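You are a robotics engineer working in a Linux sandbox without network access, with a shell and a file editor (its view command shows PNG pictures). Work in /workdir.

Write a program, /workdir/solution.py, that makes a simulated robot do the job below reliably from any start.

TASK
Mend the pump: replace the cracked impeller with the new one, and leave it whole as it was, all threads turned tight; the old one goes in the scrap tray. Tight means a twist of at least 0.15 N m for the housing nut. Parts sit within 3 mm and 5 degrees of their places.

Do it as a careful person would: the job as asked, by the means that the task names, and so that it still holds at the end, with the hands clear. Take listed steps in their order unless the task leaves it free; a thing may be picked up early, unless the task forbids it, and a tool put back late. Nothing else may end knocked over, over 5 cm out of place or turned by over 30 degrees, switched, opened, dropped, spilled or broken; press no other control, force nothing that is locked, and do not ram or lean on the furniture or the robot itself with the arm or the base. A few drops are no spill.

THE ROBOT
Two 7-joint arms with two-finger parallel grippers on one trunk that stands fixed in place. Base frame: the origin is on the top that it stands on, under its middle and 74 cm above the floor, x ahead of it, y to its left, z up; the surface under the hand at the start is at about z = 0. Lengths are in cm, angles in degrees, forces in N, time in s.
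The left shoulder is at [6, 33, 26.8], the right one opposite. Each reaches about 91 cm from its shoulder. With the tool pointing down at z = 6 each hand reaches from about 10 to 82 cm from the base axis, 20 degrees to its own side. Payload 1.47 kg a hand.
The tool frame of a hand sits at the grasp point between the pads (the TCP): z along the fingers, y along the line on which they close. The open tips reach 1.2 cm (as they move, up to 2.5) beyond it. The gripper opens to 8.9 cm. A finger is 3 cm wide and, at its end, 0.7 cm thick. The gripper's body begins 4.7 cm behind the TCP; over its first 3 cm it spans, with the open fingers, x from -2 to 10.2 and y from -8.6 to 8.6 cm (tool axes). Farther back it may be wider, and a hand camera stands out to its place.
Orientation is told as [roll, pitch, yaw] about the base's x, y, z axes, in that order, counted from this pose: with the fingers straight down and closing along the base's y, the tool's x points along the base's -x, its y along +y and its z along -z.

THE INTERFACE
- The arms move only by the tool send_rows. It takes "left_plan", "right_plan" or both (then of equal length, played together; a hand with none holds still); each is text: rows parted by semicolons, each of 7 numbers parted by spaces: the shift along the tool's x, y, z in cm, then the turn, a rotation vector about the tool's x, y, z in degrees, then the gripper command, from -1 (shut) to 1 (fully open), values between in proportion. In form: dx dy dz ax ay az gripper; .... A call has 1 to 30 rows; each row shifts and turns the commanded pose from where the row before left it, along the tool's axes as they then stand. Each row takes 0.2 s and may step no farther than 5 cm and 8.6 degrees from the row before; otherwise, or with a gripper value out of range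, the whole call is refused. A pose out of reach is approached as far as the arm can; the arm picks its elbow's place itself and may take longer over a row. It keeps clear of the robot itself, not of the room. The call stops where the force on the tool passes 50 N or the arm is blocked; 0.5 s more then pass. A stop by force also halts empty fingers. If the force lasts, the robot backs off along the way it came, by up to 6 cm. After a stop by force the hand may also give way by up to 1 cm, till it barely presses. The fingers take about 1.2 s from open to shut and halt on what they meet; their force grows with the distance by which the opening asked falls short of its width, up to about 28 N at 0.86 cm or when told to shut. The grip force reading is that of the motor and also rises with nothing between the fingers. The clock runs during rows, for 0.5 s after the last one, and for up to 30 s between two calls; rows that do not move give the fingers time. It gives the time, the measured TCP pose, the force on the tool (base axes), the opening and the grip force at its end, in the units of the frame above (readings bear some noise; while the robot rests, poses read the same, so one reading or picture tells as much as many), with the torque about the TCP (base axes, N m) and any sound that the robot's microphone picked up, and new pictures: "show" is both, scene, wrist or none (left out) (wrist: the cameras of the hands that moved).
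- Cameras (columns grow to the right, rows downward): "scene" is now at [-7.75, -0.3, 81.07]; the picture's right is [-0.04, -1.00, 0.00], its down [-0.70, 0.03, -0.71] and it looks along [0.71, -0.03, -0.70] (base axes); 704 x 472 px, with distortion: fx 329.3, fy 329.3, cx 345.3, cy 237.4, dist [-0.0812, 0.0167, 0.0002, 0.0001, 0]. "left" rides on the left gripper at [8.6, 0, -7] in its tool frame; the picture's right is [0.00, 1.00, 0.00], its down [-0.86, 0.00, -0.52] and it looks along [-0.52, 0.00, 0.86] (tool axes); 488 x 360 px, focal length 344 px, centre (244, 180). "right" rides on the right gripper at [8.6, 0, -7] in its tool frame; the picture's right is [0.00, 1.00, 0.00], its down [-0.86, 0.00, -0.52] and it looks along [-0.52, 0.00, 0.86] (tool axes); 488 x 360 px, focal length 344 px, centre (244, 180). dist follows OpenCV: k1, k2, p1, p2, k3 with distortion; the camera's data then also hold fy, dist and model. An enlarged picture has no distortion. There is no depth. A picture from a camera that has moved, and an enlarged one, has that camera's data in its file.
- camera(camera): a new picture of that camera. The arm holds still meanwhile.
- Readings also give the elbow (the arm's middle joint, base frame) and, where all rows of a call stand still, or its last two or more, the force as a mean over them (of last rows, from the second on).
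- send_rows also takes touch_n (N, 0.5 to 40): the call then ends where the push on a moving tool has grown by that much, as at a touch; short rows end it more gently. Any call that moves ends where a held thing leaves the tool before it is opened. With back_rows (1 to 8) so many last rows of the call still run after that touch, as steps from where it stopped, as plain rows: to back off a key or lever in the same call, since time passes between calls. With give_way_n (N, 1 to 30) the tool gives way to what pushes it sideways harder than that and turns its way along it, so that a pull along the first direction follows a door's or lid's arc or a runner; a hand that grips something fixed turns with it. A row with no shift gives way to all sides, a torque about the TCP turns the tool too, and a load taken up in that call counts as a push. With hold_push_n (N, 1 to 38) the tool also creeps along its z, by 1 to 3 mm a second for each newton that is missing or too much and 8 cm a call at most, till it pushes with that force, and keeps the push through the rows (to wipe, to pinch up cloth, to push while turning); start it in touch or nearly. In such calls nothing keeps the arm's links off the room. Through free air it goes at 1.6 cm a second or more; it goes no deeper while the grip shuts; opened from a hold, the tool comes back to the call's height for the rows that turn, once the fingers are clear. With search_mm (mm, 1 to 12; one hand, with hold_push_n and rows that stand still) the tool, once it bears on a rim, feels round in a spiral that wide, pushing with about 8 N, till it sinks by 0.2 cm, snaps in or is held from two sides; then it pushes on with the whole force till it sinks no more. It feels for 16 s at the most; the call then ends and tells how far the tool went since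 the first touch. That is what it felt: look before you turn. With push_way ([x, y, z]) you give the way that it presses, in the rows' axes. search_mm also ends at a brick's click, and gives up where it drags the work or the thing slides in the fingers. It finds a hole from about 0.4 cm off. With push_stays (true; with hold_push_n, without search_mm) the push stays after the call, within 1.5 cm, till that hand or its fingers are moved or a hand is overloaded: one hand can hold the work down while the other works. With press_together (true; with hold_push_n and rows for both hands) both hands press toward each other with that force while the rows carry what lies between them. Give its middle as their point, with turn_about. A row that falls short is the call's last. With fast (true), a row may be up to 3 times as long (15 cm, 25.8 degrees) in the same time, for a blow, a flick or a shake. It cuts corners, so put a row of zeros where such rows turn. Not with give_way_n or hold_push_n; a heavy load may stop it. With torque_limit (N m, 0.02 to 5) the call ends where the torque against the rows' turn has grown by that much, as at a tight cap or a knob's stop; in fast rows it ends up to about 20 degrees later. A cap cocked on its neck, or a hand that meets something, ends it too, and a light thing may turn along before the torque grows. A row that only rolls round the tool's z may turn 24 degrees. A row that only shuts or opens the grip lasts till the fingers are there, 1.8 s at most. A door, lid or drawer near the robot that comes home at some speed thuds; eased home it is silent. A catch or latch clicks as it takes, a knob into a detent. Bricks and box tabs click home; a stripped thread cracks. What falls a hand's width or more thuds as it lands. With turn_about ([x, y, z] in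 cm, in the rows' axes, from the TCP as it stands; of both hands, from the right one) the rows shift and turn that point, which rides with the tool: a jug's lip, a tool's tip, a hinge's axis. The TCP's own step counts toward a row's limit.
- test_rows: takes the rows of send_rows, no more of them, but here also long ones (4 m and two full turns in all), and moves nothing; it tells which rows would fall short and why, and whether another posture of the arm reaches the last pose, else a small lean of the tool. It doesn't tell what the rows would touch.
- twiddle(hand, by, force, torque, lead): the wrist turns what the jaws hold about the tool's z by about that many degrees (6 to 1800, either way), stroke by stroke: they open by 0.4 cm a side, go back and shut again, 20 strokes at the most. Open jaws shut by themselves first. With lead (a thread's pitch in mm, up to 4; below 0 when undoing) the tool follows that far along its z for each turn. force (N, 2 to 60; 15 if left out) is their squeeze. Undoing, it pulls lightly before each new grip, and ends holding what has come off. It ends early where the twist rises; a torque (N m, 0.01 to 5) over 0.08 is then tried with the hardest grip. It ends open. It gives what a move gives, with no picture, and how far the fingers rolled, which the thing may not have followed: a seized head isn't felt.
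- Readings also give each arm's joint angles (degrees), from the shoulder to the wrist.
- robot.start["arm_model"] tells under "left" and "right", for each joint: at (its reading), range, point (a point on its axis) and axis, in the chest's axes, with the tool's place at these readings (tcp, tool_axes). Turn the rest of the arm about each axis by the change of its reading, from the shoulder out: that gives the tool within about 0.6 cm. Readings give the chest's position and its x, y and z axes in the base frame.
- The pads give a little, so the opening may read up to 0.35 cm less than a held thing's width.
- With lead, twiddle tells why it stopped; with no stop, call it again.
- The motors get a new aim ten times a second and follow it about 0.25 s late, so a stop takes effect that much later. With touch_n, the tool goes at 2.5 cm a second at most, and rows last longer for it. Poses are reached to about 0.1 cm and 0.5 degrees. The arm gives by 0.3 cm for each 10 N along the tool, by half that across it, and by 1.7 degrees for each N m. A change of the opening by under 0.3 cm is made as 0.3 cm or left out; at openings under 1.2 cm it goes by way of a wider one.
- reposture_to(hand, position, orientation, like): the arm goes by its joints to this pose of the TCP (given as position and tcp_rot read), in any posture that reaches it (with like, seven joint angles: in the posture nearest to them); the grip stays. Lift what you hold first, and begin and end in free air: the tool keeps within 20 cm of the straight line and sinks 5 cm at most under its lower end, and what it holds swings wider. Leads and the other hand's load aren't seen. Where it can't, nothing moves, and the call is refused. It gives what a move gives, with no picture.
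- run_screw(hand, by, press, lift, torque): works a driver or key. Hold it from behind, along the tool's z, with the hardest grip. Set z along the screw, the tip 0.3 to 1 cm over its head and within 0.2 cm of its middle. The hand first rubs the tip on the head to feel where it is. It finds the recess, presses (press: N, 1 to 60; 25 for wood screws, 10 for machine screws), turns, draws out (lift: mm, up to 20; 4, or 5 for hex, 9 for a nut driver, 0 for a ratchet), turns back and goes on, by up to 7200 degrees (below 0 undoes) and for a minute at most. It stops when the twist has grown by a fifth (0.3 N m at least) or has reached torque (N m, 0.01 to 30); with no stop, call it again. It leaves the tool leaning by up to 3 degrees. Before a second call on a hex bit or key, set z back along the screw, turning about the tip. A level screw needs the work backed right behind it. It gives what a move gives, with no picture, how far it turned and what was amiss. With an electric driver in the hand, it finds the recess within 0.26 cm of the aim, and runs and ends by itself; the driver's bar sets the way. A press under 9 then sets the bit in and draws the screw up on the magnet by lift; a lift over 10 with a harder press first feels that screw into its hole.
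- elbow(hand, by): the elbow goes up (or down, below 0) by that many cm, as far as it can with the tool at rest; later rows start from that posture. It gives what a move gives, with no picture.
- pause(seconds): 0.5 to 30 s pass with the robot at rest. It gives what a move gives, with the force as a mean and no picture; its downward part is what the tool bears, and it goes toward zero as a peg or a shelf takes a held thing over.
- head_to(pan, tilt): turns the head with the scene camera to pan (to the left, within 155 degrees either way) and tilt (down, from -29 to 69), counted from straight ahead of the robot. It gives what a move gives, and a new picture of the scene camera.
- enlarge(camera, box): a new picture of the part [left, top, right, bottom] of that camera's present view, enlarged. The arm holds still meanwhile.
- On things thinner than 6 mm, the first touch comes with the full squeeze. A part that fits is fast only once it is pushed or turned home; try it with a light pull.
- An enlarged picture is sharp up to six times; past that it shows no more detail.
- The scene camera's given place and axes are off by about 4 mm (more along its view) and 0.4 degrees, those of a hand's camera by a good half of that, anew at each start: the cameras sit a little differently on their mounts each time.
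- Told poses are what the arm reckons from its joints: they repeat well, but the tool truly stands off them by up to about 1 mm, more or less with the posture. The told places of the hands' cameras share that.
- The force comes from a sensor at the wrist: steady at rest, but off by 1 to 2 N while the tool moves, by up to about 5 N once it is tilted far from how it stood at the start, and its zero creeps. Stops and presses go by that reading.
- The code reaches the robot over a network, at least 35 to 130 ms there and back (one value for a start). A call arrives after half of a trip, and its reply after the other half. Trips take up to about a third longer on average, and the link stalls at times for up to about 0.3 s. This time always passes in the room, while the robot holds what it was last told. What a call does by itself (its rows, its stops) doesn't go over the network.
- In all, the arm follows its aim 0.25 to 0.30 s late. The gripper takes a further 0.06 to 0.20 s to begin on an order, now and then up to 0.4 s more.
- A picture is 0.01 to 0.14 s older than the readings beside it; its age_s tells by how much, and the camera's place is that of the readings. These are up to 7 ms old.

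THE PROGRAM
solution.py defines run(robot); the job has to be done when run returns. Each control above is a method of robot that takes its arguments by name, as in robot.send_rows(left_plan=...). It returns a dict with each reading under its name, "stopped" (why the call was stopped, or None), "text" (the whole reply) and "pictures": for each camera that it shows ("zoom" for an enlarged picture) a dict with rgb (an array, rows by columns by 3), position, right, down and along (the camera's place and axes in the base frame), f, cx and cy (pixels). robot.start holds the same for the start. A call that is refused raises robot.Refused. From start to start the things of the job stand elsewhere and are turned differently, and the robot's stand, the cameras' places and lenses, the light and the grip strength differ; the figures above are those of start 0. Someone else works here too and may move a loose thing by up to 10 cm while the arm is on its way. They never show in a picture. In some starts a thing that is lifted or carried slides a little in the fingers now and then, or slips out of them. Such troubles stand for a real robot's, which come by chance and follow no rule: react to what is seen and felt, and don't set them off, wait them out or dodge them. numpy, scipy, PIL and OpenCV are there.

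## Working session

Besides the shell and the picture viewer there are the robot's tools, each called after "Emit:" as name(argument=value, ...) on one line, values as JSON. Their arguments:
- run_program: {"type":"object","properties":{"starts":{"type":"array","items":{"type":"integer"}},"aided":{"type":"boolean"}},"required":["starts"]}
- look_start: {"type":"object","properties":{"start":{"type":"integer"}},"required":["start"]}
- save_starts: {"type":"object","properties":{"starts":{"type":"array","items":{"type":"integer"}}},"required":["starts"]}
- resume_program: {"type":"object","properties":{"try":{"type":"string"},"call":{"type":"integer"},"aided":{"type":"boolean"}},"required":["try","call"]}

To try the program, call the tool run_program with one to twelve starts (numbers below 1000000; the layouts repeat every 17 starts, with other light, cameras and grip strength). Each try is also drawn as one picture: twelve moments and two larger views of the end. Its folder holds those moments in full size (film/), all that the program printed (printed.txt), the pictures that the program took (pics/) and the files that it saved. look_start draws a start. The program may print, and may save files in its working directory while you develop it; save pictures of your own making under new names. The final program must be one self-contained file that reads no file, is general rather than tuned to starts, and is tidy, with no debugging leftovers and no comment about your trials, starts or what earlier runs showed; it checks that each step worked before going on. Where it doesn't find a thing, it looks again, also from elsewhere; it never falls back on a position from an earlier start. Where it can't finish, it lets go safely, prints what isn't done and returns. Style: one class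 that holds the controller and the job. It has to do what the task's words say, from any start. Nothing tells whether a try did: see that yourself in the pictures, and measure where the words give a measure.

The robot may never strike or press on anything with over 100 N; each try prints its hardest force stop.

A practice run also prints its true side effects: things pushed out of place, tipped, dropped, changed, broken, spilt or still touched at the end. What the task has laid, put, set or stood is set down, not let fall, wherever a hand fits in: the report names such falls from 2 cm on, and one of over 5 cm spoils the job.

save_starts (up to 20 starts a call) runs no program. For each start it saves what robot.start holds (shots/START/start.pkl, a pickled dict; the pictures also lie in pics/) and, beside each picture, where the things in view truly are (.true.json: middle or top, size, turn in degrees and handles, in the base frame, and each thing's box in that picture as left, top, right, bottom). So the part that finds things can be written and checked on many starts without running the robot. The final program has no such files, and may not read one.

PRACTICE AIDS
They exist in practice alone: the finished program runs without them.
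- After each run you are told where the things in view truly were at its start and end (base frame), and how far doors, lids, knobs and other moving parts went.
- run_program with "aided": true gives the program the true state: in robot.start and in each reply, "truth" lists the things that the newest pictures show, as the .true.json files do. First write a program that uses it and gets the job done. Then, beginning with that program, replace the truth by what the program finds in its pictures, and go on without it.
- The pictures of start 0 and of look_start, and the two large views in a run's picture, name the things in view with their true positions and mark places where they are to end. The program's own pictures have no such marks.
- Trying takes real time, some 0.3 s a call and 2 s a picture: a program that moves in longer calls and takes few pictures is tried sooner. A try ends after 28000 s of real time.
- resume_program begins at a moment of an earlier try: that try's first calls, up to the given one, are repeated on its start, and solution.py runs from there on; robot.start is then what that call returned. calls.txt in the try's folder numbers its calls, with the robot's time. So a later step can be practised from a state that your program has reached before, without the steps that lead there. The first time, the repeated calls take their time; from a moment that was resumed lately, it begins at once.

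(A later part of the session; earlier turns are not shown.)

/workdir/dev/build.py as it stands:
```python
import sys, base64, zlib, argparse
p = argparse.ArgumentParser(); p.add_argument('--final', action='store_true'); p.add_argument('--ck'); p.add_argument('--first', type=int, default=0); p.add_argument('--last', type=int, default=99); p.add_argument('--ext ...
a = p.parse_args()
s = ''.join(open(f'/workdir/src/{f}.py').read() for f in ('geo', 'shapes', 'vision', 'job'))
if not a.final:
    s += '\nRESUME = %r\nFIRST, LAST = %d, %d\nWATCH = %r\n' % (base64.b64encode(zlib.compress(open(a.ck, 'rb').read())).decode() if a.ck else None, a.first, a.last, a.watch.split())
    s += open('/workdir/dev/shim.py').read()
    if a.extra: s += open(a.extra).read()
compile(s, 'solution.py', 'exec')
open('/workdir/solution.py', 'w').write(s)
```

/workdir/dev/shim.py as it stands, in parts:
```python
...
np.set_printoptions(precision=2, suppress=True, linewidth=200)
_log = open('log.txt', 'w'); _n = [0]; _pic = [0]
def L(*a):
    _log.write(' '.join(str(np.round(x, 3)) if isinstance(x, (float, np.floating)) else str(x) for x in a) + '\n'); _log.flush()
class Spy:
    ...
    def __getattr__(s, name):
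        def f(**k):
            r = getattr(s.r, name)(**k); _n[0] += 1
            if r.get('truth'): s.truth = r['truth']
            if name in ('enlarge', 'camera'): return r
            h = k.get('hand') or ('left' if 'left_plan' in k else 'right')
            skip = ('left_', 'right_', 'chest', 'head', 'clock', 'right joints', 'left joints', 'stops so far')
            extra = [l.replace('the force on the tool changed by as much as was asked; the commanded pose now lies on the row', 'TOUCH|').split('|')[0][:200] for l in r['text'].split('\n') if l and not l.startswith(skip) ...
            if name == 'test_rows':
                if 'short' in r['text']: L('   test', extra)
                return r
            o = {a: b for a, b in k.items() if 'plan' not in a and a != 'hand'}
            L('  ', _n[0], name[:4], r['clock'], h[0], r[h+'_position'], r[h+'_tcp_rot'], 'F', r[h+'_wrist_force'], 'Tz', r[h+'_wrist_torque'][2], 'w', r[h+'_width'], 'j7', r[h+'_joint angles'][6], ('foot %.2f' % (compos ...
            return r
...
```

```bash
cd /workdir && python3 - <<'E'
s = open('/workdir/dev/shim.py').read()
s = s.replace("            if r.get('truth'): s.truth = r['truth']\n", """            if r.get('truth') and name in ('enlarge', 'camera'):
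                t = r['truth']; t = t['things'] if isinstance(t, dict) else t
                now = ['%s %s t%s y%s' % (x['name'], x['centre'], x.get('tilt'), x.get('yaw')) for x in t if 'centre' in x]
                new = [x for x in now if x not in _seen]; _seen.update(new)
                if new: L('    TRUTH', '; '.join(new))
""").replace("_pic = [0]\n", "_pic = [0]; _seen = set()\n")
open('/workdir/dev/shim.py','w').write(s)
E
python3 dev/build.py
```

```text
(no output)
```

Emit:
run_program(starts=[9,0,3,14], aided=true)

```text
start 9: the program ran to its end; ended at 819 s after 615 calls; force stops 0; side effects: none; picture: runs/020_start9/film.png
truly, at the start (base frame, cm): impeller middle [26.0, 14.8, 2.0], turned 132.0 degrees; pump housing middle [32.2, -5.0, 9.9], turned -90.0 degrees; housing nut middle [35.6, -5.0, 11.5], turned -90.0 degrees; housing nut middle [28.7, -1.0, 11.5], turned -90.0 degrees; housing nut middle [28.7, -9.0, 11.5], turned -90.0 degrees; scrap tray top [39.0, 16.5, 1.3], turned -90.0 degrees; water pump leaflet middle [60.0, 21.0, 13.3], turned -92.0 degrees; scrap tray middle [39.0, 16.5, 2.3], turned -90.0 degrees; water pump body middle [31.0, -5.0, 6.4], turned -90.0 degrees; water pump kit board middle [33.0, -5.0, 0.5], turned -90.0 degrees; striped t-shirt middle [61.8, -18.0, 3.9], its own corners (two of the hem, then the upper outer ends) [[69.9, -18.5, 0.6], [62.3, -20.3, 0.5], [60.2, -8.2, 0.5], [67.9, -25.3, 0.7]], the middle of its top edge [52.8, -12.7, 0.5], 17% lying open; white washing basket middle [62.7, -17.0, 4.5], turned -90.0 degrees
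truly, at the end (base frame, cm): impeller middle [26.0, 14.8, 2.0], turned 132.0 degrees; pump housing middle [32.6, -4.0, 11.8], turned -88.0 degrees; housing nut middle [44.1, -5.0, 1.9], turned -94.0 degrees; housing nut middle [28.1, -19.0, 1.9], turned 25.0 degrees; housing nut middle [36.0, -19.0, 1.9], turned 56.0 degrees; cracked impeller middle [31.1, -4.9, 8.6], turned -90.0 degrees; scrap tray top [39.0, 16.5, 1.3], turned -90.0 degrees
To take off the housing: the housing slipped out of the fingers.
To take off the housing: the pump is not where it was seen.
To take off the housing: the housing is not in sight.
To take off the housing: the housing is not in sight.
To take off the housing: the housing is not in sight.
To take off the housing: the housing is not in sight.
To take off the housing: the housing is not where it was seen.
To take off the housing: the housing is not in sight.
GAVE UP 4
end 819.1

start 0: the program ran to its end; ended at 1794 s after 1414 calls; force stops 0; side effects: none; picture: runs/020_start0/film.png
truly, at the start (base frame, cm): impeller middle [75.0, 12.6, 1.9], turned -99.0 degrees; pump housing middle [60.0, -2.2, 9.9], turned -180.0 degrees; housing nut middle [60.0, -5.6, 11.5], turned -180.0 degrees; housing nut middle [64.0, 1.3, 11.5], turned -180.0 degrees; housing nut middle [56.0, 1.3, 11.5], turned -180.0 degrees; scrap tray top [81.5, -9.0, 1.3], turned 180.0 degrees; striped t-shirt middle [47.0, -31.8, 3.9], its own corners (two of the hem, then the upper outer ends) [[46.5, -39.9, 0.6], [44.7, -32.3, 0.5], [56.8, -30.2, 0.5], [39.7, -37.9, 0.7]], the middle of its top edge [52.3, -22.8, 0.5], 17% lying open; white washing basket middle [48.0, -32.7, 4.5], turned 180.0 degrees; water pump body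 middle [60.0, -1.0, 6.4], turned 180.0 degrees; water pump kit board middle [60.0, -3.0, 0.5], turned 180.0 degrees
truly, at the end (base frame, cm): impeller middle [59.9, -0.9, 8.6], turned 179.0 degrees; pump housing middle [59.9, -2.0, 10.0], turned 178.0 degrees; housing nut middle [59.8, -5.5, 11.5], turned 9.0 degrees; housing nut middle [63.9, 1.3, 11.8], turned -71.0 degrees; housing nut middle [55.9, 1.5, 11.8], turned -118.0 degrees; cracked impeller middle [82.1, -8.9, 2.4], turned 116.0 degrees; scrap tray top [81.5, -9.0, 1.3], turned 180.0 degrees; blue enamel mug middle [33.4, -79.8, 16.0], turned -30.0 degrees; red enamel mug middle [15.5, -81.6, 16.0], turned -160.0 degrees; egg middle [55.0, -77.0, 14.1], turned 20.0 degrees; striped t-shirt middle [47.0, -31.8, 3.9], its own corners (two of the hem, then the upper outer ends) [[46.5, -39.9, 0.6], [44.7, -32.3, 0.5], [56.8, -30.2, 0.5], [39.7, -37.9, 0.7]], the middle of its top edge [52.3, -22.8, 0.5], 17% lying open; long gas lighter middle [-3.3, -75.0, 13.2], turned 0.0 degrees; white washing basket middle [48.0, -32.7, 4.5], turned 180.0 degrees
end 1794.0

start 3: the program ran to its end; ended at 470 s after 362 calls; force stops 0; side effects: none; picture: runs/020_start3/film.png
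truly, at the start (base frame, cm): impeller middle [18.7, -7.6, 2.0], turned 93.0 degrees; pump housing middle [27.2, -20.0, 9.9], turned -90.0 degrees; housing nut middle [30.6, -20.0, 11.5], turned -90.0 degrees; housing nut middle [23.7, -16.0, 11.5], turned -90.0 degrees; housing nut middle [23.7, -24.0, 11.5], turned -90.0 degrees; scrap tray top [30.8, -2.4, 1.3], turned 5.0 degrees; water pump leaflet middle [55.2, 7.9, 13.3], turned -91.0 degrees; scrap tray middle [30.8, -2.4, 2.3], turned 5.0 degrees; water pump body middle [26.0, -20.0, 6.4], turned -90.0 degrees; water pump kit board middle [28.0, -20.0, 0.5], turned -90.0 degrees
truly, at the end (base frame, cm): impeller middle [18.7, -7.6, 2.0], turned 93.0 degrees; pump housing middle [24.1, -33.9, 3.3], turned 0.0 degrees; housing nut middle [38.0, -17.1, 1.9], turned 86.0 degrees; housing nut middle [38.0, -25.1, 1.9], turned 56.0 degrees; housing nut middle [16.0, 1.0, 1.9], turned -16.0 degrees; cracked impeller middle [26.0, -19.9, 8.6], turned -90.0 degrees; scrap tray top [30.8, -2.4, 1.3], turned 5.0 degrees; water pump body middle [26.0, -19.9, 6.4], turned -90.0 degrees; water pump kit board middle [28.0, -20.0, 0.5], turned -90.0 degrees; striped t-shirt middle [56.9, -33.0, 3.9], its own corners (two of the hem, then the upper outer ends) [[64.9, -33.4, 0.6], [57.3, -35.3, 0.5], [55.2, -23.2, 0.5], [62.9, -40.3, 0.7]], the middle of its top edge [47.8, -27.7, 0.5], 17% lying open; scrap tray middle [30.8, -2.4, 2.3], turned 5.0 degrees; white washing basket middle [57.7, -32.0, 4.5], turned -90.0 degrees
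To take off the third nut: the left hand did not get through.
To put the old impeller in the scrap tray: the left hand did not get through.
To put the old impeller in the scrap tray: the left hand did not get through.
To put the old impeller in the scrap tray: the left hand did not get through.
To put the old impeller in the scrap tray: the left hand did not get through.
To put the old impeller in the scrap tray: the left hand did not get through.
To put the old impeller in the scrap tray: the left hand did not get through.
To put the old impeller in the scrap tray: the left hand did not get through.
To put the old impeller in the scrap tray: the left hand did not get through.
GAVE UP 5
end 467.4

start 14: the program ran to its end; ended at 2320 s after 1882 calls; force stops 0; side effects: none; picture: runs/020_start14/film.png
truly, at the start (base frame, cm): impeller middle [9.4, 0.4, 1.1], turned 82.0 degrees; pump housing middle [27.2, -10.0, 9.9], turned -90.0 degrees; housing nut middle [30.6, -10.0, 11.5], turned -90.0 degrees; housing nut middle [23.7, -6.0, 11.5], turned -90.0 degrees; housing nut middle [23.7, -14.0, 11.5], turned -90.0 degrees; scrap tray top [29.9, 8.5, 1.3], turned 57.0 degrees; scrap tray middle [29.9, 8.5, 2.3], turned 57.0 degrees; water pump leaflet middle [55.5, 20.2, 13.3], turned -88.0 degrees; water pump body middle [26.0, -10.0, 6.4], turned -90.0 degrees; water pump kit board middle [28.0, -10.0, 0.5], turned -90.0 degrees; striped t-shirt middle [56.9, -23.0, 3.9], its own corners (two of the hem, then the upper outer ends) [[64.9, -23.4, 0.6], [57.3, -25.3, 0.5], [55.2, -13.2, 0.5], [62.9, -30.3, 0.7]], the middle of its top edge [47.8, -17.7, 0.5], 17% lying open; white washing basket middle [57.7, -22.0, 4.5], turned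 -90.0 degrees
truly, at the end (base frame, cm): pump housing middle [27.3, -9.7, 10.0], turned -91.0 degrees; housing nut middle [30.7, -9.8, 11.5], turned 127.0 degrees; housing nut middle [23.9, -5.7, 11.9], turned -69.0 degrees; housing nut middle [29.9, -25.0, 1.9], turned 54.0 degrees; cracked impeller middle [29.9, 8.5, 2.4], turned -120.0 degrees; scrap tray top [30.0, 8.6, 1.3], turned 57.0 degrees; water pump kit board middle [28.1, -10.0, 0.5], turned -90.0 degrees; water pump body middle [26.1, -9.7, 6.4], turned -91.0 degrees; scrap tray middle [30.0, 8.6, 2.3], turned 57.0 degrees; striped t-shirt middle [56.9, -23.0, 3.9], its own corners (two of the hem, then the upper outer ends) [[64.9, -23.4, 0.6], [57.3, -25.3, 0.5], [55.2, -13.2, 0.5], [62.9, -30.3, 0.7]], the middle of its top edge [47.8, -17.7, 0.5], 17% lying open; white washing basket middle [57.7, -22.0, 4.5], turned -90.0 degrees; water pump leaflet middle [55.5, 20.2, 13.3], turned -88.0 degrees
To screw the second nut tight: the second nut slipped out of the fingers.
To screw the second nut tight: the second nut is on the pump.
To screw the second nut tight: the second nut slipped out of the fingers.
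To screw the second nut tight: the second nut is on the pump.
To screw the second nut tight: the second nut slipped out of the fingers.
To screw the second nut tight: the left hand did not get through.
To screw the second nut tight: the second nut is not in sight.
To screw the second nut tight: the second nut is not in sight.
GAVE UP 9
end 2319.7
```

```bash
cd /workdir && awk '/== step 4/,0' runs/020_start9/log.txt | cut -c1-240 | head -45
```

```text
== step 4 take off the housing call 265 clock 421.6
> choose pump 123.386 0.0
    goal [ 31.02  -4.97  13.5  120.28   0.     0.  ] cost 0.0
> see_pump 120.282
   268 send 426.8 l [29.61, -2.33, 22.09] [0.0, -0.3, 120.2] F [-0.5, -0.2, 0.3] Tz 0.0 w 3.46 j7 -7.0   
    TRUTH housing nut [36.0, -19.0, 1.9] t0 y56.0
    match 18 pump r 2 [31.06 -4.93  0.9   0.32  0.    0.  ] q 0.92 moved [0.04 0.04 0.  ] 0.2s
   271 send 429.3 l [31.12, -4.97, 18.43] [0.3, 0.2, 120.2] F [-0.3, 0.0, 0.0] Tz 0.01 w 3.46 j7 -3.6   
> see_fitted housing
    match 19 housing r 0.6 [31.01 -4.91  7.48  0.5   0.22  0.47] q 0.96 moved [-0.05  0.02 -0.02] 0.2s
    -> see_fitted [31.01 -4.91  7.48  0.5   0.22  0.47]
   274 send 431.0 l [31.08, -4.93, 16.52] [0.0, -0.2, 120.2] F [-0.4, -0.2, -0.3] Tz 0.0 w 3.46 j7 -2.4   
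   275 send 432.8 l [31.05, -4.96, 13.82] [0.0, -0.2, 120.2] F [-0.7, -0.1, -0.1] Tz 0.0 w 3.46 j7 -1.0  {'touch_n': 6} 
   276 send 433.9 l [31.02, -4.96, 13.45] [0.0, -0.3, 120.2] F [-0.4, 0.0, 0.0] Tz 0.0 w 3.46 j7 -0.9  {'touch_n': 6} 
   277 send 435.3 l [31.05, -4.94, 13.56] [0.1, -0.2, 120.2] F [-0.1, 0.3, 0.5] Tz 0.0 w 2.15 j7 -1.0   
> pull_off housing
   278 send 436.6 l [31.02, -4.93, 13.66] [0.0, -0.3, 120.2] F [-0.1, -0.2, -2.8] Tz 0.01 w 2.15 j7 -1.0 foot 0.10  
   279 send 437.9 l [31.02, -4.94, 14.03] [0.0, -0.2, 120.2] F [-0.5, -0.4, -2.9] Tz 0.0 w 2.15 j7 -1.2 foot 0.47  
   280 send 439.1 l [31.01, -4.93, 14.35] [0.0, -0.3, 120.2] F [-0.1, -0.1, -3.1] Tz 0.0 w 2.15 j7 -1.4 foot 0.79  
   281 send 440.4 l [31.01, -4.91, 14.73] [0.0, -0.2, 120.2] F [-0.4, -0.5, -2.9] Tz 0.01 w 2.15 j7 -1.6 foot 1.17  
   282 send 441.7 l [31.0, -4.92, 14.99] [0.0, -0.2, 120.2] F [-0.3, -0.3, -2.8] Tz 0.0 w 2.15 j7 -1.7 foot 1.43  
   283 send 442.9 l [31.01, -4.92, 15.27] [0.0, -0.2, 120.2] F [-0.4, -0.2, -2.5] Tz 0.0 w 2.15 j7 -1.8 foot 1.71  
   284 send 444.2 l [30.99, -4.9, 15.62] [0.0, -0.2, 120.2] F [0.0, -0.2, -2.6] Tz 0.01 w 2.15 j7 -2.0 foot 2.06  
   285 send 445.5 l [31.0, -4.91, 15.86] [0.0, -0.2, 120.2] F [-0.4, -0.3, -2.9] Tz 0.0 w 2.15 j7 -2.1 foot 2.30  
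   286 send 446.8 l [30.97, -5.0, 16.23] [0.0, -0.2, 120.2] F [-0.1, -0.1, -2.6] Tz 0.0 w 2.15 j7 -2.1 foot 2.67  
> pick_up housing
> set_down
> see_held
    TRUTH pump housing [32.1, -5.0, 12.6] t0 y-90.0; cracked impeller [31.1, -4.9, 8.6] t0 y-90.0
    match 20 housing r 0.8 [30.98 -4.95 10.18  0.26 -0.05 -0.08] q 0.96 moved [0.01 0.05 0.01] 0.1s
    grasp [   0.02   -0.03   -6.05 -119.94   -0.04    0.28]
> choose housing
    goal [ 26.   -31.06   6.95 119.94   0.22   0.18] cost 0.029
   290 send 448.9 l [31.11, -10.63, 19.99] [0.0, -0.2, 120.4] F [-0.1, 0.2, 0.3] Tz 0.0 w 0.0 j7 4.2 foot 6.44  ['stopped in row 5 (left hand): the held thing left the tool; the commanded pose is now the measured one']
PRINT To take off the housing: the housing slipped out of the fingers.
> pick_up housing
> find housing
> choose pump 123.454 0.0
    goal [31.06 -4.93 13.5  60.32  0.    0.  ] cost 0.0
> see_pump 60.321
   293 send 452.3 l [32.5, -2.33, 21.99] [-0.2, 0.0, 60.3] F [-0.5, -0.1, 0.1] Tz 0.0 w 0.0 j7 -68.8   
    TRUTH pump housing [32.6, -4.0, 11.8] t8 y-88.0
    match 21 pump r 2 [31.06 -4.96  0.9   0.38  0.    0.  ] q 0.56 moved [ 0.   -0.03  0.  ] 0.1s
   296 send 454.2 l [32.63, -2.35, 27.01] [0.1, 0.0, 60.3] F [0.0, -0.4, -0.4] Tz 0.0 w 0.0 j7 -69.5   
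    match 22 pump r 12 [31.03 -5.    0.9   0.28  0.    0.  ] q 0.49 moved [-0.04 -0.07  0.  ] 0.3s
```

```bash
cd /workdir && grep -n "== step\|PRINT\|-> " runs/020_start0/log.txt | cut -c1-150; awk '/== step 7/,/== step 8/' runs/020_start0/log.txt | cut -c1-220 | tail -32
```

```text
1:== step 0 find the kit call 0 clock 0.0
24:== step 1 take off the first nut call 27 clock 33.6
33:    -> see_fitted [ 59.92  -5.68  10.47 -92.75  -0.13  -1.  ]
40:    -> roll_range [-298.08   -8.08]
108:== step 2 take off the second nut call 102 clock 155.7
118:    -> see_fitted [ 64.16   1.36  10.8  -93.36   0.58  -3.11]
125:    -> roll_range [-294.39   -4.39]
199:== step 3 take off the third nut call 183 clock 280.1
209:    -> see_fitted [ 55.86   1.27  10.41 -87.88   0.95  -0.14]
216:    -> roll_range [-290.5   -0.5]
284:== step 4 take off the housing call 258 clock 399.8
294:    -> see_fitted [ 59.94  -0.97   7.51 -90.15   0.12  -0.24]
323:== step 5 put the old impeller in the scrap tray call 287 clock 435.8
333:    -> see_fitted [ 59.95  -1.04   7.43 -89.84  -0.01  -0.11]
370:== step 6 fit the new impeller call 321 clock 475.4
502:    -> see_fitted [ 59.94  -0.98   7.5  -90.36  -0.03   0.31]
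503:== step 7 put the housing back call 434 clock 615.7
594:    -> see_fitted [ 59.92  -0.99   7.45 -89.28  -0.23  -0.27]
595:== step 8 screw the first nut tight call 507 clock 706.4
659:    -> roll_range [-298.08   -8.08]
756:    -> tighten False
802:    -> tighten False
848:    -> tighten False
894:    -> tighten False
940:    -> tighten False
986:    -> tighten False
1032:    -> tighten False
1078:    -> tighten True
1092:    -> see_fitted [ 59.83  -5.59  10.4  -92.09  -0.53  -1.51]
1093:== step 9 screw the second nut tight call 969 clock 1263.8
1139:    -> roll_range [-294.34   -4.34]
1208:    -> tighten False
1254:    -> tighten False
1300:    -> tighten False
1346:    -> tighten False
1392:    -> tighten True
1406:    -> see_fitted [ 64.14   1.45  11.15 -91.41   1.47  -3.73]
1415:    -> see_fitted [ 63.91   1.28  10.78 -87.41   1.32  -0.3 ]
1416:== step 10 screw the third nut tight call 1260 clock 1596.6
1462:    -> roll_range [-290.42   -0.42]
1531:    -> tighten False
1577:    -> tighten True
1591:    -> see_fitted [ 55.75   1.42  10.6  -88.64   1.     0.53]
1592:== step 11 take the hands clear call 1412 clock 1788.0
1594:PRINT end 1794.0
   482 send 670.6 r [59.97, -0.98, 15.18] [0.0, -0.2, -149.4] F [-1.0, -0.4, -2.6] Tz -0.03 w 2.16 j7 -7.9 foot 1.56 {'touch_n': 4} ['stopped in row 15 (right hand): TOUCH']
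   483 send 672.2 r [60.03, -0.95, 16.52] [0.1, -0.1, -149.4] F [0.0, -0.3, -2.6] Tz 0.0 w 2.16 j7 -7.7 foot 2.90  
   484 send 673.0 r [60.25, -0.84, 16.5] [-0.4, 0.2, -149.4] F [0.0, -0.1, -2.6] Tz 0.0 w 2.16 j7 -8.0 foot 2.87  
   485 send 676.0 r [60.37, -0.75, 15.73] [-0.3, 0.2, -149.3] F [0.5, 0.3, -1.3] Tz 0.02 w 2.16 j7 -8.1 foot 2.10 {'touch_n': 4} ['stopped in row 12 (right hand): TOUCH']
   486 send 677.2 r [60.23, -0.8, 16.38] [-0.4, 0.1, -149.4] F [-0.3, -0.2, -2.8] Tz 0.01 w 2.16 j7 -7.9 foot 2.75  
   487 send 678.0 r [60.03, -0.67, 16.42] [0.1, -0.1, -149.9] F [-0.3, -0.2, -2.5] Tz 0.01 w 2.16 j7 -6.9 foot 2.80  
   488 send 680.8 r [60.04, -0.63, 15.76] [0.1, -0.1, -149.8] F [0.3, 0.1, -1.5] Tz 0.02 w 2.16 j7 -6.9 foot 2.14 {'touch_n': 4} ['stopped in row 11 (right hand): TOUCH']
   489 send 682.0 r [59.97, -0.66, 16.4] [0.1, -0.1, -149.9] F [-0.4, -0.1, -2.6] Tz 0.0 w 2.16 j7 -6.8 foot 2.78  
   490 send 682.8 r [59.87, -0.67, 16.38] [0.1, -0.1, -149.9] F [-0.3, -0.3, -2.6] Tz 0.0 w 2.16 j7 -6.8 foot 2.76  
   491 send 685.4 r [59.87, -0.71, 15.77] [0.1, -0.1, -149.9] F [0.1, -0.2, -1.7] Tz 0.01 w 2.16 j7 -6.8 foot 2.15 {'touch_n': 4} ['stopped in row 10 (right hand): TOUCH']
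   492 send 686.6 r [59.84, -0.68, 16.43] [0.1, -0.1, -149.9] F [-0.2, -0.1, -2.6] Tz 0.0 w 2.16 j7 -6.7 foot 2.81  
   493 send 687.5 r [59.73, -0.82, 16.43] [-0.4, 0.2, -149.4] F [-0.2, -0.3, -2.5] Tz 0.0 w 2.16 j7 -7.5 foot 2.80  
   494 send 690.2 r [59.75, -0.84, 15.77] [-0.4, 0.2, -149.4] F [0.4, 0.2, -1.8] Tz 0.01 w 2.16 j7 -7.6 foot 2.14 {'touch_n': 4} ['stopped in row 11 (right hand): TOUCH']
   495 send 691.4 r [59.72, -0.86, 16.44] [-0.4, 0.1, -149.4] F [-0.1, 0.0, -2.7] Tz 0.01 w 2.16 j7 -7.5 foot 2.81  
   496 send 692.2 r [59.83, -0.98, 16.41] [0.1, -0.2, -149.4] F [-0.3, 0.1, -2.8] Tz 0.0 w 2.16 j7 -7.3 foot 2.79  
   497 send 698.8 r [59.88, -1.0, 13.54] [0.0, -0.1, -149.4] F [-0.6, -0.6, -0.4] Tz 0.01 w 2.16 j7 -7.7 foot -0.08 {'touch_n': 4} 
   498 send 700.0 r [59.88, -0.99, 13.54] [0.0, -0.1, -149.4] F [-0.2, -0.1, -1.3] Tz 0.01 w 2.16 j7 -7.7 foot -0.08 {'touch_n': 4} ['stopped in row 2 (right hand): TOUCH']
> let_go 4.4
   499 send 701.4 r [59.88, -0.99, 13.53] [0.1, -0.1, -149.4] F [-0.2, -0.4, 0.0] Tz 0.01 w 4.39 j7 -7.7   
   500 send 702.7 r [59.79, -1.05, 18.03] [0.3, 0.2, -149.4] F [-0.2, -0.1, -0.2] Tz 0.01 w 4.39 j7 -6.7   
> check_seated housing
> choose pump -149.295 0.0
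    goal [  59.95   -0.96   13.5  -149.6     0.      0.  ] cost 0.0
> see_pump -149.598
   503 send 704.4 r [57.27, -2.5, 22.0] [0.3, 0.1, -149.8] F [-0.2, -0.2, 0.0] Tz 0.0 w 8.84 j7 -5.3   
    TRUTH pump housing [60.0, -2.1, 9.9] t0 y-179.0
    match 51 pump r 2 [ 59.91  -0.95   0.9  -89.67   0.     0.  ] q 0.93 moved [-0.05  0.    0.  ] 0.3s
   506 send 706.4 r [59.93, -0.87, 17.99] [0.3, 0.1, -149.8] F [0.1, -0.1, 0.3] Tz 0.01 w 8.84 j7 -6.0   
> see_fitted housing
    match 52 housing r 0.6 [ 59.92  -0.99   7.45 -89.28  -0.23  -0.27] q 0.91 moved [ 0.01 -0.04 -0.05] 0.2s
    -> see_fitted [ 59.92  -0.99   7.45 -89.28  -0.23  -0.27]
== step 8 screw the first nut tight call 507 clock 706.4
```

```bash
cd /workdir && sed -n '505,556p' runs/020_start0/log.txt | grep -v "^>" | cut -c1-200 | sed 's/stopped in row//; s/(right hand)//' | tail -32; echo ......; sed -n '630,775p' runs/020_start0/log.txt | cut -c1-250 | awk 'NR<62 || NR%4==0' | sed 's/stopped in row//; s/(right hand)//; s/send//'
```

```text
   447 send 627.2 r [40.03, -10.95, 6.94] [0.4, -0.1, -149.3] F [0.3, -0.5, 0.1] Tz 0.0 w 2.16 j7 1.0   
   448 send 628.6 r [39.98, -10.99, 9.99] [0.4, 0.0, -149.3] F [-0.4, 0.1, -2.6] Tz 0.0 w 2.16 j7 3.0 foot -3.55  
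    TRUTH pump housing [40.1, -12.1, 6.4] t0 y-180.0
    match 46 housing r 0.8 [ 39.96 -11.1    3.94 -89.53  -1.58   0.39] q 0.95 moved [-0.06 -0.09 -0.01] 0.1s
    grasp [ 0.07  0.05 -6.05 59.78  0.76 -1.15]
    goal [  59.93   -0.94   13.5  -149.52    0.      0.  ] cost 0.0
   452 send 632.4 r [57.33, -2.39, 22.02] [0.4, -0.1, -149.3] F [-0.1, -0.1, -2.7] Tz 0.01 w 2.16 j7 -6.3 foot 8.47  
    TRUTH pump housing [57.4, -3.5, 18.4] t0 y-180.0
    match 47 pump r 2 [ 59.95  -0.96   0.9  -89.6    0.     0.  ] q 0.85 moved [ 0.03 -0.02  0.  ] 0.2s
    match 48 housing r 0.8 [ 57.34  -2.37  15.96 -89.73   0.49   0.13] q 0.93 moved [ 0.04  0.14 -0.  ] 0.1s
    grasp [-0.03 -0.05 -6.06 59.57 -0.89  0.24]
   456 send 634.7 r [59.93, -1.0, 18.82] [-0.1, 0.0, -149.3] F [-0.4, -0.1, -2.4] Tz 0.0 w 2.16 j7 -8.2 foot 5.26  
    TRUTH pump housing [60.0, -2.1, 15.2] t1 y-179.0
    match 49 housing r 0.8 [ 59.92  -0.93  12.74 -89.64   0.65   0.19] q 0.92 moved [-0.   -0.   -0.02] 0.1s
    grasp [-0.03 -0.05 -6.08 59.66 -0.56  0.17]
   459 send 636.1 r [59.94, -0.99, 17.2] [-0.1, 0.0, -149.3] F [-0.2, 0.0, -2.7] Tz 0.0 w 2.16 j7 -8.4 foot 3.62  
    TRUTH pump housing [60.0, -2.1, 13.6] t1 y-180.0
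    match 50 housing r 0.8 [ 59.91  -1.11  11.08 -89.32  -1.34   0.21] q 0.91 moved [-0.02 -0.19 -0.05] 0.1s
    grasp [ 0.09  0.09 -6.12 59.98  1.15 -0.87]
   462 send 637.6 r [59.95, -0.89, 16.44] [-0.1, 0.0, -149.3] F [-0.3, -0.1, -2.6] Tz 0.01 w 2.16 j7 -8.4 foot 2.82  
   463 send 638.4 r [59.95, -0.89, 16.45] [-0.1, 0.0, -149.8] F [-0.3, 0.1, -2.7] Tz 0.0 w 2.16 j7 -7.9 foot 2.83  
   464 send 641.1 r [60.02, -0.79, 15.75] [-0.1, 0.0, -149.8] F [0.3, 0.0, -1.8] Tz 0.02 w 2.16 j7 -7.9 foot 2.13 {'touch_n': 4} [' 11 : TOUCH']
   465 send 642.3 r [59.97, -0.81, 16.42] [-0.1, 0.0, -149.8] F [-0.2, 0.1, -2.5] Tz 0.0 w 2.16 j7 -7.8 foot 2.80  
   466 send 643.1 r [60.08, -0.92, 16.43] [-0.1, 0.0, -149.8] F [-0.4, -0.1, -2.7] Tz 0.0 w 2.16 j7 -7.9 foot 2.81  
   467 send 645.9 r [60.11, -0.86, 15.73] [0.0, 0.0, -149.8] F [0.3, 0.1, -1.4] Tz 0.03 w 2.16 j7 -7.9 foot 2.11 {'touch_n': 4} [' 11 : TOUCH']
   468 send 647.1 r [60.04, -0.89, 16.37] [-0.1, 0.0, -149.8] F [-0.2, 0.0, -2.5] Tz 0.01 w 2.16 j7 -7.8 foot 2.75  
   469 send 648.0 r [59.99, -0.84, 16.37] [-0.1, -0.1, -149.3] F [-0.4, -0.4, -2.9] Tz -0.01 w 2.16 j7 -8.1 foot 2.75  
   470 send 650.6 r [59.99, -0.75, 15.75] [0.1, 0.0, -149.3] F [0.2, 0.1, -1.5] Tz 0.02 w 2.16 j7 -8.0 foot 2.13 {'touch_n': 4} [' 11 : TOUCH']
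   471 send 651.9 r [59.95, -0.78, 16.37] [0.1, 0.0, -149.4] F [-0.2, 0.0, -2.7] Tz 0.0 w 2.16 j7 -7.9 foot 2.75  
   472 send 652.7 r [59.95, -0.78, 16.38] [0.1, 0.0, -149.4] F [-0.2, 0.0, -2.6] Tz 0.0 w 2.16 j7 -7.9 foot 2.76  
   473 send 655.5 r [59.93, -0.76, 15.75] [0.1, 0.0, -149.3] F [0.0, 0.0, -1.5] Tz 0.01 w 2.16 j7 -7.9 foot 2.13 {'touch_n': 4} [' 11 : TOUCH']
   474 send 656.7 r [59.91, -0.75, 16.4] [0.1, 0.0, -149.4] F [0.0, 0.0, -2.8] Tz 0.0 w 2.16 j7 -7.8 foot 2.78  
......
    grasp [ 0.08 -0.02 -3.15 44.59 -0.07  1.05]
   532  725.0 r [60.01, -5.44, 16.28] [0.1, -0.1, -149.3] F [-0.1, -0.1, -0.2] Tz 0.0 w 2.24 j7 -11.0 foot 2.53  
> see_held
    TRUTH housing nut [60.0, -5.5, 14.1] t0 y-116.0
    match 59 first nut r 0.8 [  59.92   -5.49   13.13 -104.69    0.44   -0.74] q 1.00 moved [-0.01 -0.02 -0.  ] 0.0s
    grasp [ 0.1  -0.01 -3.15 44.61 -0.1   0.96]
   535  726.3 r [60.03, -5.57, 15.46] [0.1, -0.1, -149.3] F [-0.1, 0.0, -0.3] Tz 0.0 w 2.24 j7 -11.2 foot 1.71  
   536  727.1 r [60.05, -5.45, 15.43] [-0.3, 0.2, -149.3] F [-0.2, 0.3, -0.1] Tz 0.0 w 2.24 j7 -11.5 foot 1.68  
   537  729.6 r [60.06, -5.54, 14.76] [-0.3, 0.1, -149.3] F [0.0, -0.1, -0.4] Tz 0.0 w 2.24 j7 -11.6 foot 1.01 {'touch_n': 2} [' 9 : TOUCH']
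   538  730.8 r [60.06, -5.51, 15.49] [-0.3, 0.2, -149.3] F [0.0, 0.2, -0.1] Tz 0.0 w 2.24 j7 -11.4 foot 1.74  
   539  731.6 r [60.01, -5.38, 15.43] [0.1, -0.1, -149.3] F [-0.1, 0.1, -0.3] Tz 0.0 w 2.24 j7 -11.0 foot 1.68  
   540  733.9 r [60.1, -5.43, 14.84] [0.1, -0.1, -149.3] F [-0.1, -0.3, 0.1] Tz 0.0 w 2.24 j7 -11.1 foot 1.09 {'touch_n': 2} [' 8 : TOUCH']
   541  735.1 r [60.08, -5.42, 15.48] [0.1, -0.1, -149.3] F [-0.1, 0.1, -0.2] Tz 0.0 w 2.24 j7 -11.0 foot 1.73  
   542  735.9 r [60.08, -5.42, 15.47] [0.1, -0.1, -149.3] F [0.0, 0.1, -0.4] Tz 0.0 w 2.24 j7 -11.0 foot 1.72  
   543  738.2 r [60.07, -5.46, 14.82] [0.1, -0.1, -149.3] F [0.0, -0.4, 0.2] Tz 0.01 w 2.24 j7 -11.1 foot 1.07 {'touch_n': 2} [' 9 : TOUCH']
   544  739.4 r [60.07, -5.44, 15.45] [0.1, -0.1, -149.3] F [0.1, -0.2, -0.5] Tz 0.0 w 2.24 j7 -11.0 foot 1.70  
   545  740.2 r [59.94, -5.34, 15.43] [0.0, 0.6, -149.3] F [0.1, 0.1, -0.1] Tz 0.0 w 2.24 j7 -11.0 foot 1.68  
   546  742.5 r [59.97, -5.33, 14.95] [0.0, 0.6, -149.3] F [-0.1, 0.1, 0.4] Tz 0.0 w 2.24 j7 -11.1 foot 1.20 {'touch_n': 2} [' 8 : TOUCH']
   547  743.5 r [59.93, -5.36, 15.43] [0.0, 0.6, -149.3] F [-0.1, 0.3, -0.3] Tz 0.0 w 2.24 j7 -10.9 foot 1.68  
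   548  744.3 r [59.85, -5.55, 15.44] [0.1, -0.1, -149.3] F [0.0, 0.1, -0.2] Tz -0.01 w 2.24 j7 -10.9 foot 1.69  
   549  746.7 r [59.95, -5.53, 14.8] [0.2, 0.0, -149.3] F [1.4, 0.0, 0.3] Tz 0.0 w 2.24 j7 -11.0 foot 1.05 {'touch_n': 2} [' 9 : TOUCH']
   550  748.0 r [59.86, -5.52, 15.48] [0.1, -0.1, -149.3] F [-0.1, 0.0, -0.4] Tz 0.0 w 2.24 j7 -10.8 foot 1.73  
   551  748.8 r [59.85, -5.52, 15.45] [0.1, -0.1, -149.3] F [-0.2, 0.1, -0.4] Tz 0.0 w 2.24 j7 -10.8 foot 1.70  
   552  751.2 r [59.95, -5.58, 14.72] [0.1, 0.0, -149.1] F [1.1, -0.1, -0.8] Tz 0.0 w 2.24 j7 -11.2 foot 0.97 {'touch_n': 2} [' 9 : TOUCH']
   553  752.4 r [59.92, -5.6, 15.6] [-0.2, -0.4, -149.2] F [-0.1, -0.1, -0.3] Tz 0.0 w 2.24 j7 -11.1 foot 1.85  
   554  753.2 r [60.01, -5.58, 15.52] [-0.2, -0.5, -149.1] F [-0.3, 0.0, 0.0] Tz -0.01 w 2.24 j7 -11.2 foot 1.77  
   555  756.6 r [60.03, -5.56, 14.32] [-0.2, -0.5, -149.1] F [-0.1, 0.1, 0.1] Tz -0.01 w 2.24 j7 -11.3 foot 0.57 {'touch_n': 2} [' 14 : TOUCH']
> run_down first nut
> roll_range
    -> roll_range [-298.08   -8.08]
   558  757.5 r [60.03, -5.56, 14.32] [-0.2, -0.5, -148.3] F [0.1, 0.0, 0.4] Tz -0.02 w 2.24 j7 -12.2 foot 0.57 {'torque_limit': 0.2} 
   559  762.0 r [59.87, -5.75, 14.29] [-0.4, -1.1, 61.5] F [3.6, 3.4, -2.1] Tz 0.02 w 2.13 j7 127.6 foot 0.54 {'torque_limit': 0.2} 
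   560  763.6 r [59.87, -5.75, 14.28] [-0.5, -1.0, 61.4] F [0.1, -0.1, 0.3] Tz 0.0 w 3.17 j7 127.8   
   561  764.4 r [59.89, -5.6, 14.27] [-0.3, -0.4, 61.9] F [0.0, 0.0, 0.1] Tz -0.01 w 3.17 j7 127.7   
   562  767.6 r [59.92, -5.58, 14.3] [0.3, -0.1, -7.9] F [0.0, -0.2, 0.4] Tz -0.01 w 3.17 j7 -143.0   
   563  768.9 r [59.9, -5.63, 14.27] [0.2, -0.1, -8.1] F [-0.2, -0.1, -0.1] Tz 0.0 w 3.17 j7 -142.8   
   564  770.1 r [59.9, -5.59, 14.27] [0.3, -0.1, -8.1] F [0.3, 1.0, 0.1] Tz 0.0 w 2.29 j7 -142.8 foot 0.52  
   565  775.3 r [59.93, -5.65, 14.22] [-0.3, -0.1, 62.2] F [1.3, 0.8, 0.0] Tz -0.03 w 2.29 j7 127.9 foot 0.47 {'torque_limit': 0.2} 
   566  777.3 r [59.93, -5.65, 14.23] [-0.3, -0.1, 62.2] F [1.5, 0.5, -2.1] Tz -0.02 w 2.29 j7 127.9 foot 0.48  
   567  779.2 r [59.91, -5.64, 14.24] [0.0, -0.2, 62.1] F [0.1, 0.0, 0.1] Tz 0.0 w 3.2 j7 127.9   
   568  780.0 r [59.91, -5.64, 14.25] [-0.1, -0.3, 62.1] F [0.1, 0.0, 0.4] Tz -0.01 w 3.2 j7 127.9   
   569  783.2 r [59.89, -5.6, 14.15] [0.2, 0.0, -7.9] F [0.1, 0.2, -0.3] Tz 0.0 w 3.2 j7 -142.9   
   570  784.4 r [59.88, -5.6, 14.18] [0.3, -0.1, -8.0] F [-0.2, -0.2, 0.1] Tz -0.01 w 3.2 j7 -142.8   
   571  785.8 r [59.88, -5.6, 14.17] [0.3, -0.1, -8.0] F [-0.1, -0.2, 0.2] Tz 0.02 w 2.21 j7 -142.9 foot 0.42  
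   572  791.1 r [59.92, -5.62, 14.11] [-0.1, -0.2, 62.1] F [1.0, -0.2, -2.1] Tz 0.03 w 2.13 j7 128.0 foot 0.36 {'torque_limit': 0.2} 
   573  792.3 r [59.92, -5.62, 14.11] [-0.1, -0.2, 62.1] F [0.8, -0.1, -2.5] Tz 0.02 w 2.13 j7 128.0 foot 0.36  
   574  794.3 r [59.91, -5.61, 14.18] [-0.1, -0.2, 62.1] F [0.0, 0.0, -0.1] Tz 0.0 w 3.17 j7 128.0   
   575  795.1 r [59.92, -5.62, 14.2] [-0.1, -0.2, 62.1] F [0.1, 0.0, 0.2] Tz 0.0 w 3.17 j7 128.0   
   576  798.4 r [59.91, -5.59, 14.1] [0.2, -0.3, -7.6] F [0.0, 0.2, 0.1] Tz 0.0 w 3.17 j7 -143.4   
   577  799.6 r [59.91, -5.6, 14.1] [0.2, -0.2, -7.9] F [0.1, 0.1, 0.2] Tz 0.0 w 3.17 j7 -143.2   
   578  801.2 r [59.91, -5.6, 14.11] [0.2, -0.2, -7.9] F [0.0, -0.3, 0.2] Tz 0.0 w 2.29 j7 -143.2 foot 0.36  
   579  806.4 r [59.96, -5.63, 14.02] [-0.2, -0.1, 62.3] F [1.2, 0.7, -0.1] Tz -0.03 w 2.29 j7 127.4 foot 0.27 {'torque_limit': 0.2} 
   580  808.5 r [59.95, -5.63, 14.03] [-0.2, -0.1, 62.3] F [1.7, 0.8, -2.2] Tz -0.02 w 2.29 j7 127.4 foot 0.28  
   581  810.5 r [59.93, -5.65, 14.08] [-0.2, -0.1, 62.3] F [-0.1, -0.1, 0.2] Tz 0.0 w 3.2 j7 127.5   
   582  811.3 r [59.93, -5.63, 14.01] [-0.2, -0.1, 62.3] F [-0.1, 0.2, 0.2] Tz 0.0 w 3.2 j7 127.4   
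   583  814.5 r [59.89, -5.6, 14.05] [0.3, -0.3, -7.5] F [-0.3, 0.3, -0.1] Tz -0.01 w 3.2 j7 -142.7   
   584  815.8 r [59.89, -5.63, 14.06] [0.3, -0.3, -7.8] F [-0.1, -0.1, -0.1] Tz -0.01 w 3.2 j7 -142.4   
   585  817.2 r [59.9, -5.61, 14.06] [0.3, -0.3, -7.8] F [-0.2, 0.4, 0.1] Tz 0.02 w 2.21 j7 -142.5 foot 0.31  
   586  822.5 r [59.92, -5.63, 13.99] [-0.3, -0.3, 62.2] F [1.5, 0.7, -2.3] Tz 0.0 w 2.13 j7 128.0 foot 0.24 {'torque_limit': 0.2} 
   587  823.9 r [59.92, -5.63, 13.99] [-0.3, -0.3, 62.2] F [0.8, 0.2, -3.1] Tz 0.01 w 2.13 j7 127.9 foot 0.24  
   588  825.9 r [59.91, -5.63, 14.06] [-0.2, -0.3, 62.2] F [-0.1, -0.4, -0.1] Tz 0.0 w 3.17 j7 127.9   
   591  831.2 r [59.96, -5.59, 13.96] [0.2, -0.1, -7.8] F [0.0, -0.2, 0.1] Tz 0.0 w 3.17 j7 -142.8   
   595  842.0 r [59.93, -5.6, 13.98] [-0.2, -0.2, 62.5] F [-0.2, -0.1, 0.2] Tz 0.0 w 3.2 j7 127.7   
   599  848.7 r [59.88, -5.62, 13.89] [0.3, 0.0, -7.8] F [-0.2, -0.3, 0.3] Tz 0.01 w 2.21 j7 -143.2 foot 0.14  
   603  858.1 r [59.86, -5.62, 13.76] [0.0, -0.2, 62.6] F [-0.1, 0.0, 0.1] Tz 0.0 w 3.17 j7 127.1   
   607  868.2 r [59.9, -5.66, 13.75] [-0.2, -0.3, 62.5] F [1.0, -0.6, 0.3] Tz 0.05 w 2.29 j7 127.7 foot -0.00 {'torque_limit': 0.2} 
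   611  876.3 r [59.9, -5.61, 13.79] [0.2, -0.2, -7.3] F [0.2, -0.1, 0.2] Tz 0.01 w 3.2 j7 -143.2   
   615  881.5 r [59.94, -5.63, 13.76] [0.3, -0.1, -41.5] F [1.9, -0.9, 0.1] Tz -0.03 w 2.13 j7 -110.8 foot 0.01  
   618  884.4 r [59.86, -5.51, 13.74] [0.1, 0.0, -7.7] F [0.1, -0.1, 0.3] Tz 0.01 w 3.17 j7 -142.1   
   622  889.0 r [59.86, -5.6, 13.75] [0.0, 0.1, -15.9] F [-0.8, -3.0, 0.6] Tz 0.05 w 2.24 j7 -134.4 foot -0.00  
   626  893.1 r [59.87, -5.57, 13.74] [0.1, 0.0, -31.7] F [-1.0, -2.8, 0.6] Tz 0.05 w 2.24 j7 -119.5 foot -0.01  
   630  897.2 r [59.85, -5.54, 13.74] [0.1, 0.0, -47.8] F [-0.2, 0.2, 0.0] Tz 0.08 w 2.29 j7 -104.2 foot -0.01  
   634  902.1 r [59.88, -5.55, 13.75] [0.2, 0.0, -63.9] F [1.3, -1.0, 0.0] Tz 0.04 w 2.29 j7 -89.8 foot -0.00  
   638  906.3 r [59.92, -5.52, 13.75] [0.1, 0.1, -79.9] F [-0.3, -2.4, 0.1] Tz -0.03 w 2.16 j7 -74.7 foot -0.00  
   642  910.4 r [59.93, -5.48, 13.75] [0.3, 0.1, -95.7] F [3.3, 0.8, 0.0] Tz 0.12 w 2.16 j7 -59.6 foot -0.00  
   646  914.5 r [59.93, -5.55, 13.76] [0.2, 0.2, -111.8] F [2.7, -0.1, 0.1] Tz 0.13 w 2.24 j7 -44.5 foot 0.01  
   650  918.6 r [59.93, -5.58, 13.8] [0.1, 0.0, -127.7] F [3.0, -0.8, 0.3] Tz 0.12 w 2.29 j7 -29.5 foot 0.05  
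   653  922.7 r [59.86, -5.47, 13.77] [0.2, -0.1, -135.8] F [0.0, -0.3, 0.0] Tz 0.01 w 3.17 j7 -21.5   
   657  928.0 r [59.88, -5.6, 13.77] [0.0, -0.2, -8.1] F [-0.9, -2.8, 0.2] Tz -0.02 w 2.24 j7 -141.7 foot 0.02  
   660  931.2 r [59.95, -5.63, 13.75] [0.0, -0.2, -19.6] F [-0.1, -0.1, 0.0] Tz 0.0 w 3.17 j7 -130.7   
   664  935.5 r [59.97, -5.6, 13.79] [-0.1, -0.2, -8.0] F [-0.7, -2.7, 0.4] Tz -0.02 w 2.24 j7 -141.3 foot 0.04  
   668  939.7 r [60.0, -5.64, 13.79] [0.0, -0.3, -24.0] F [0.9, -2.8, 0.2] Tz 0.15 w 2.16 j7 -126.3 foot 0.04  
```

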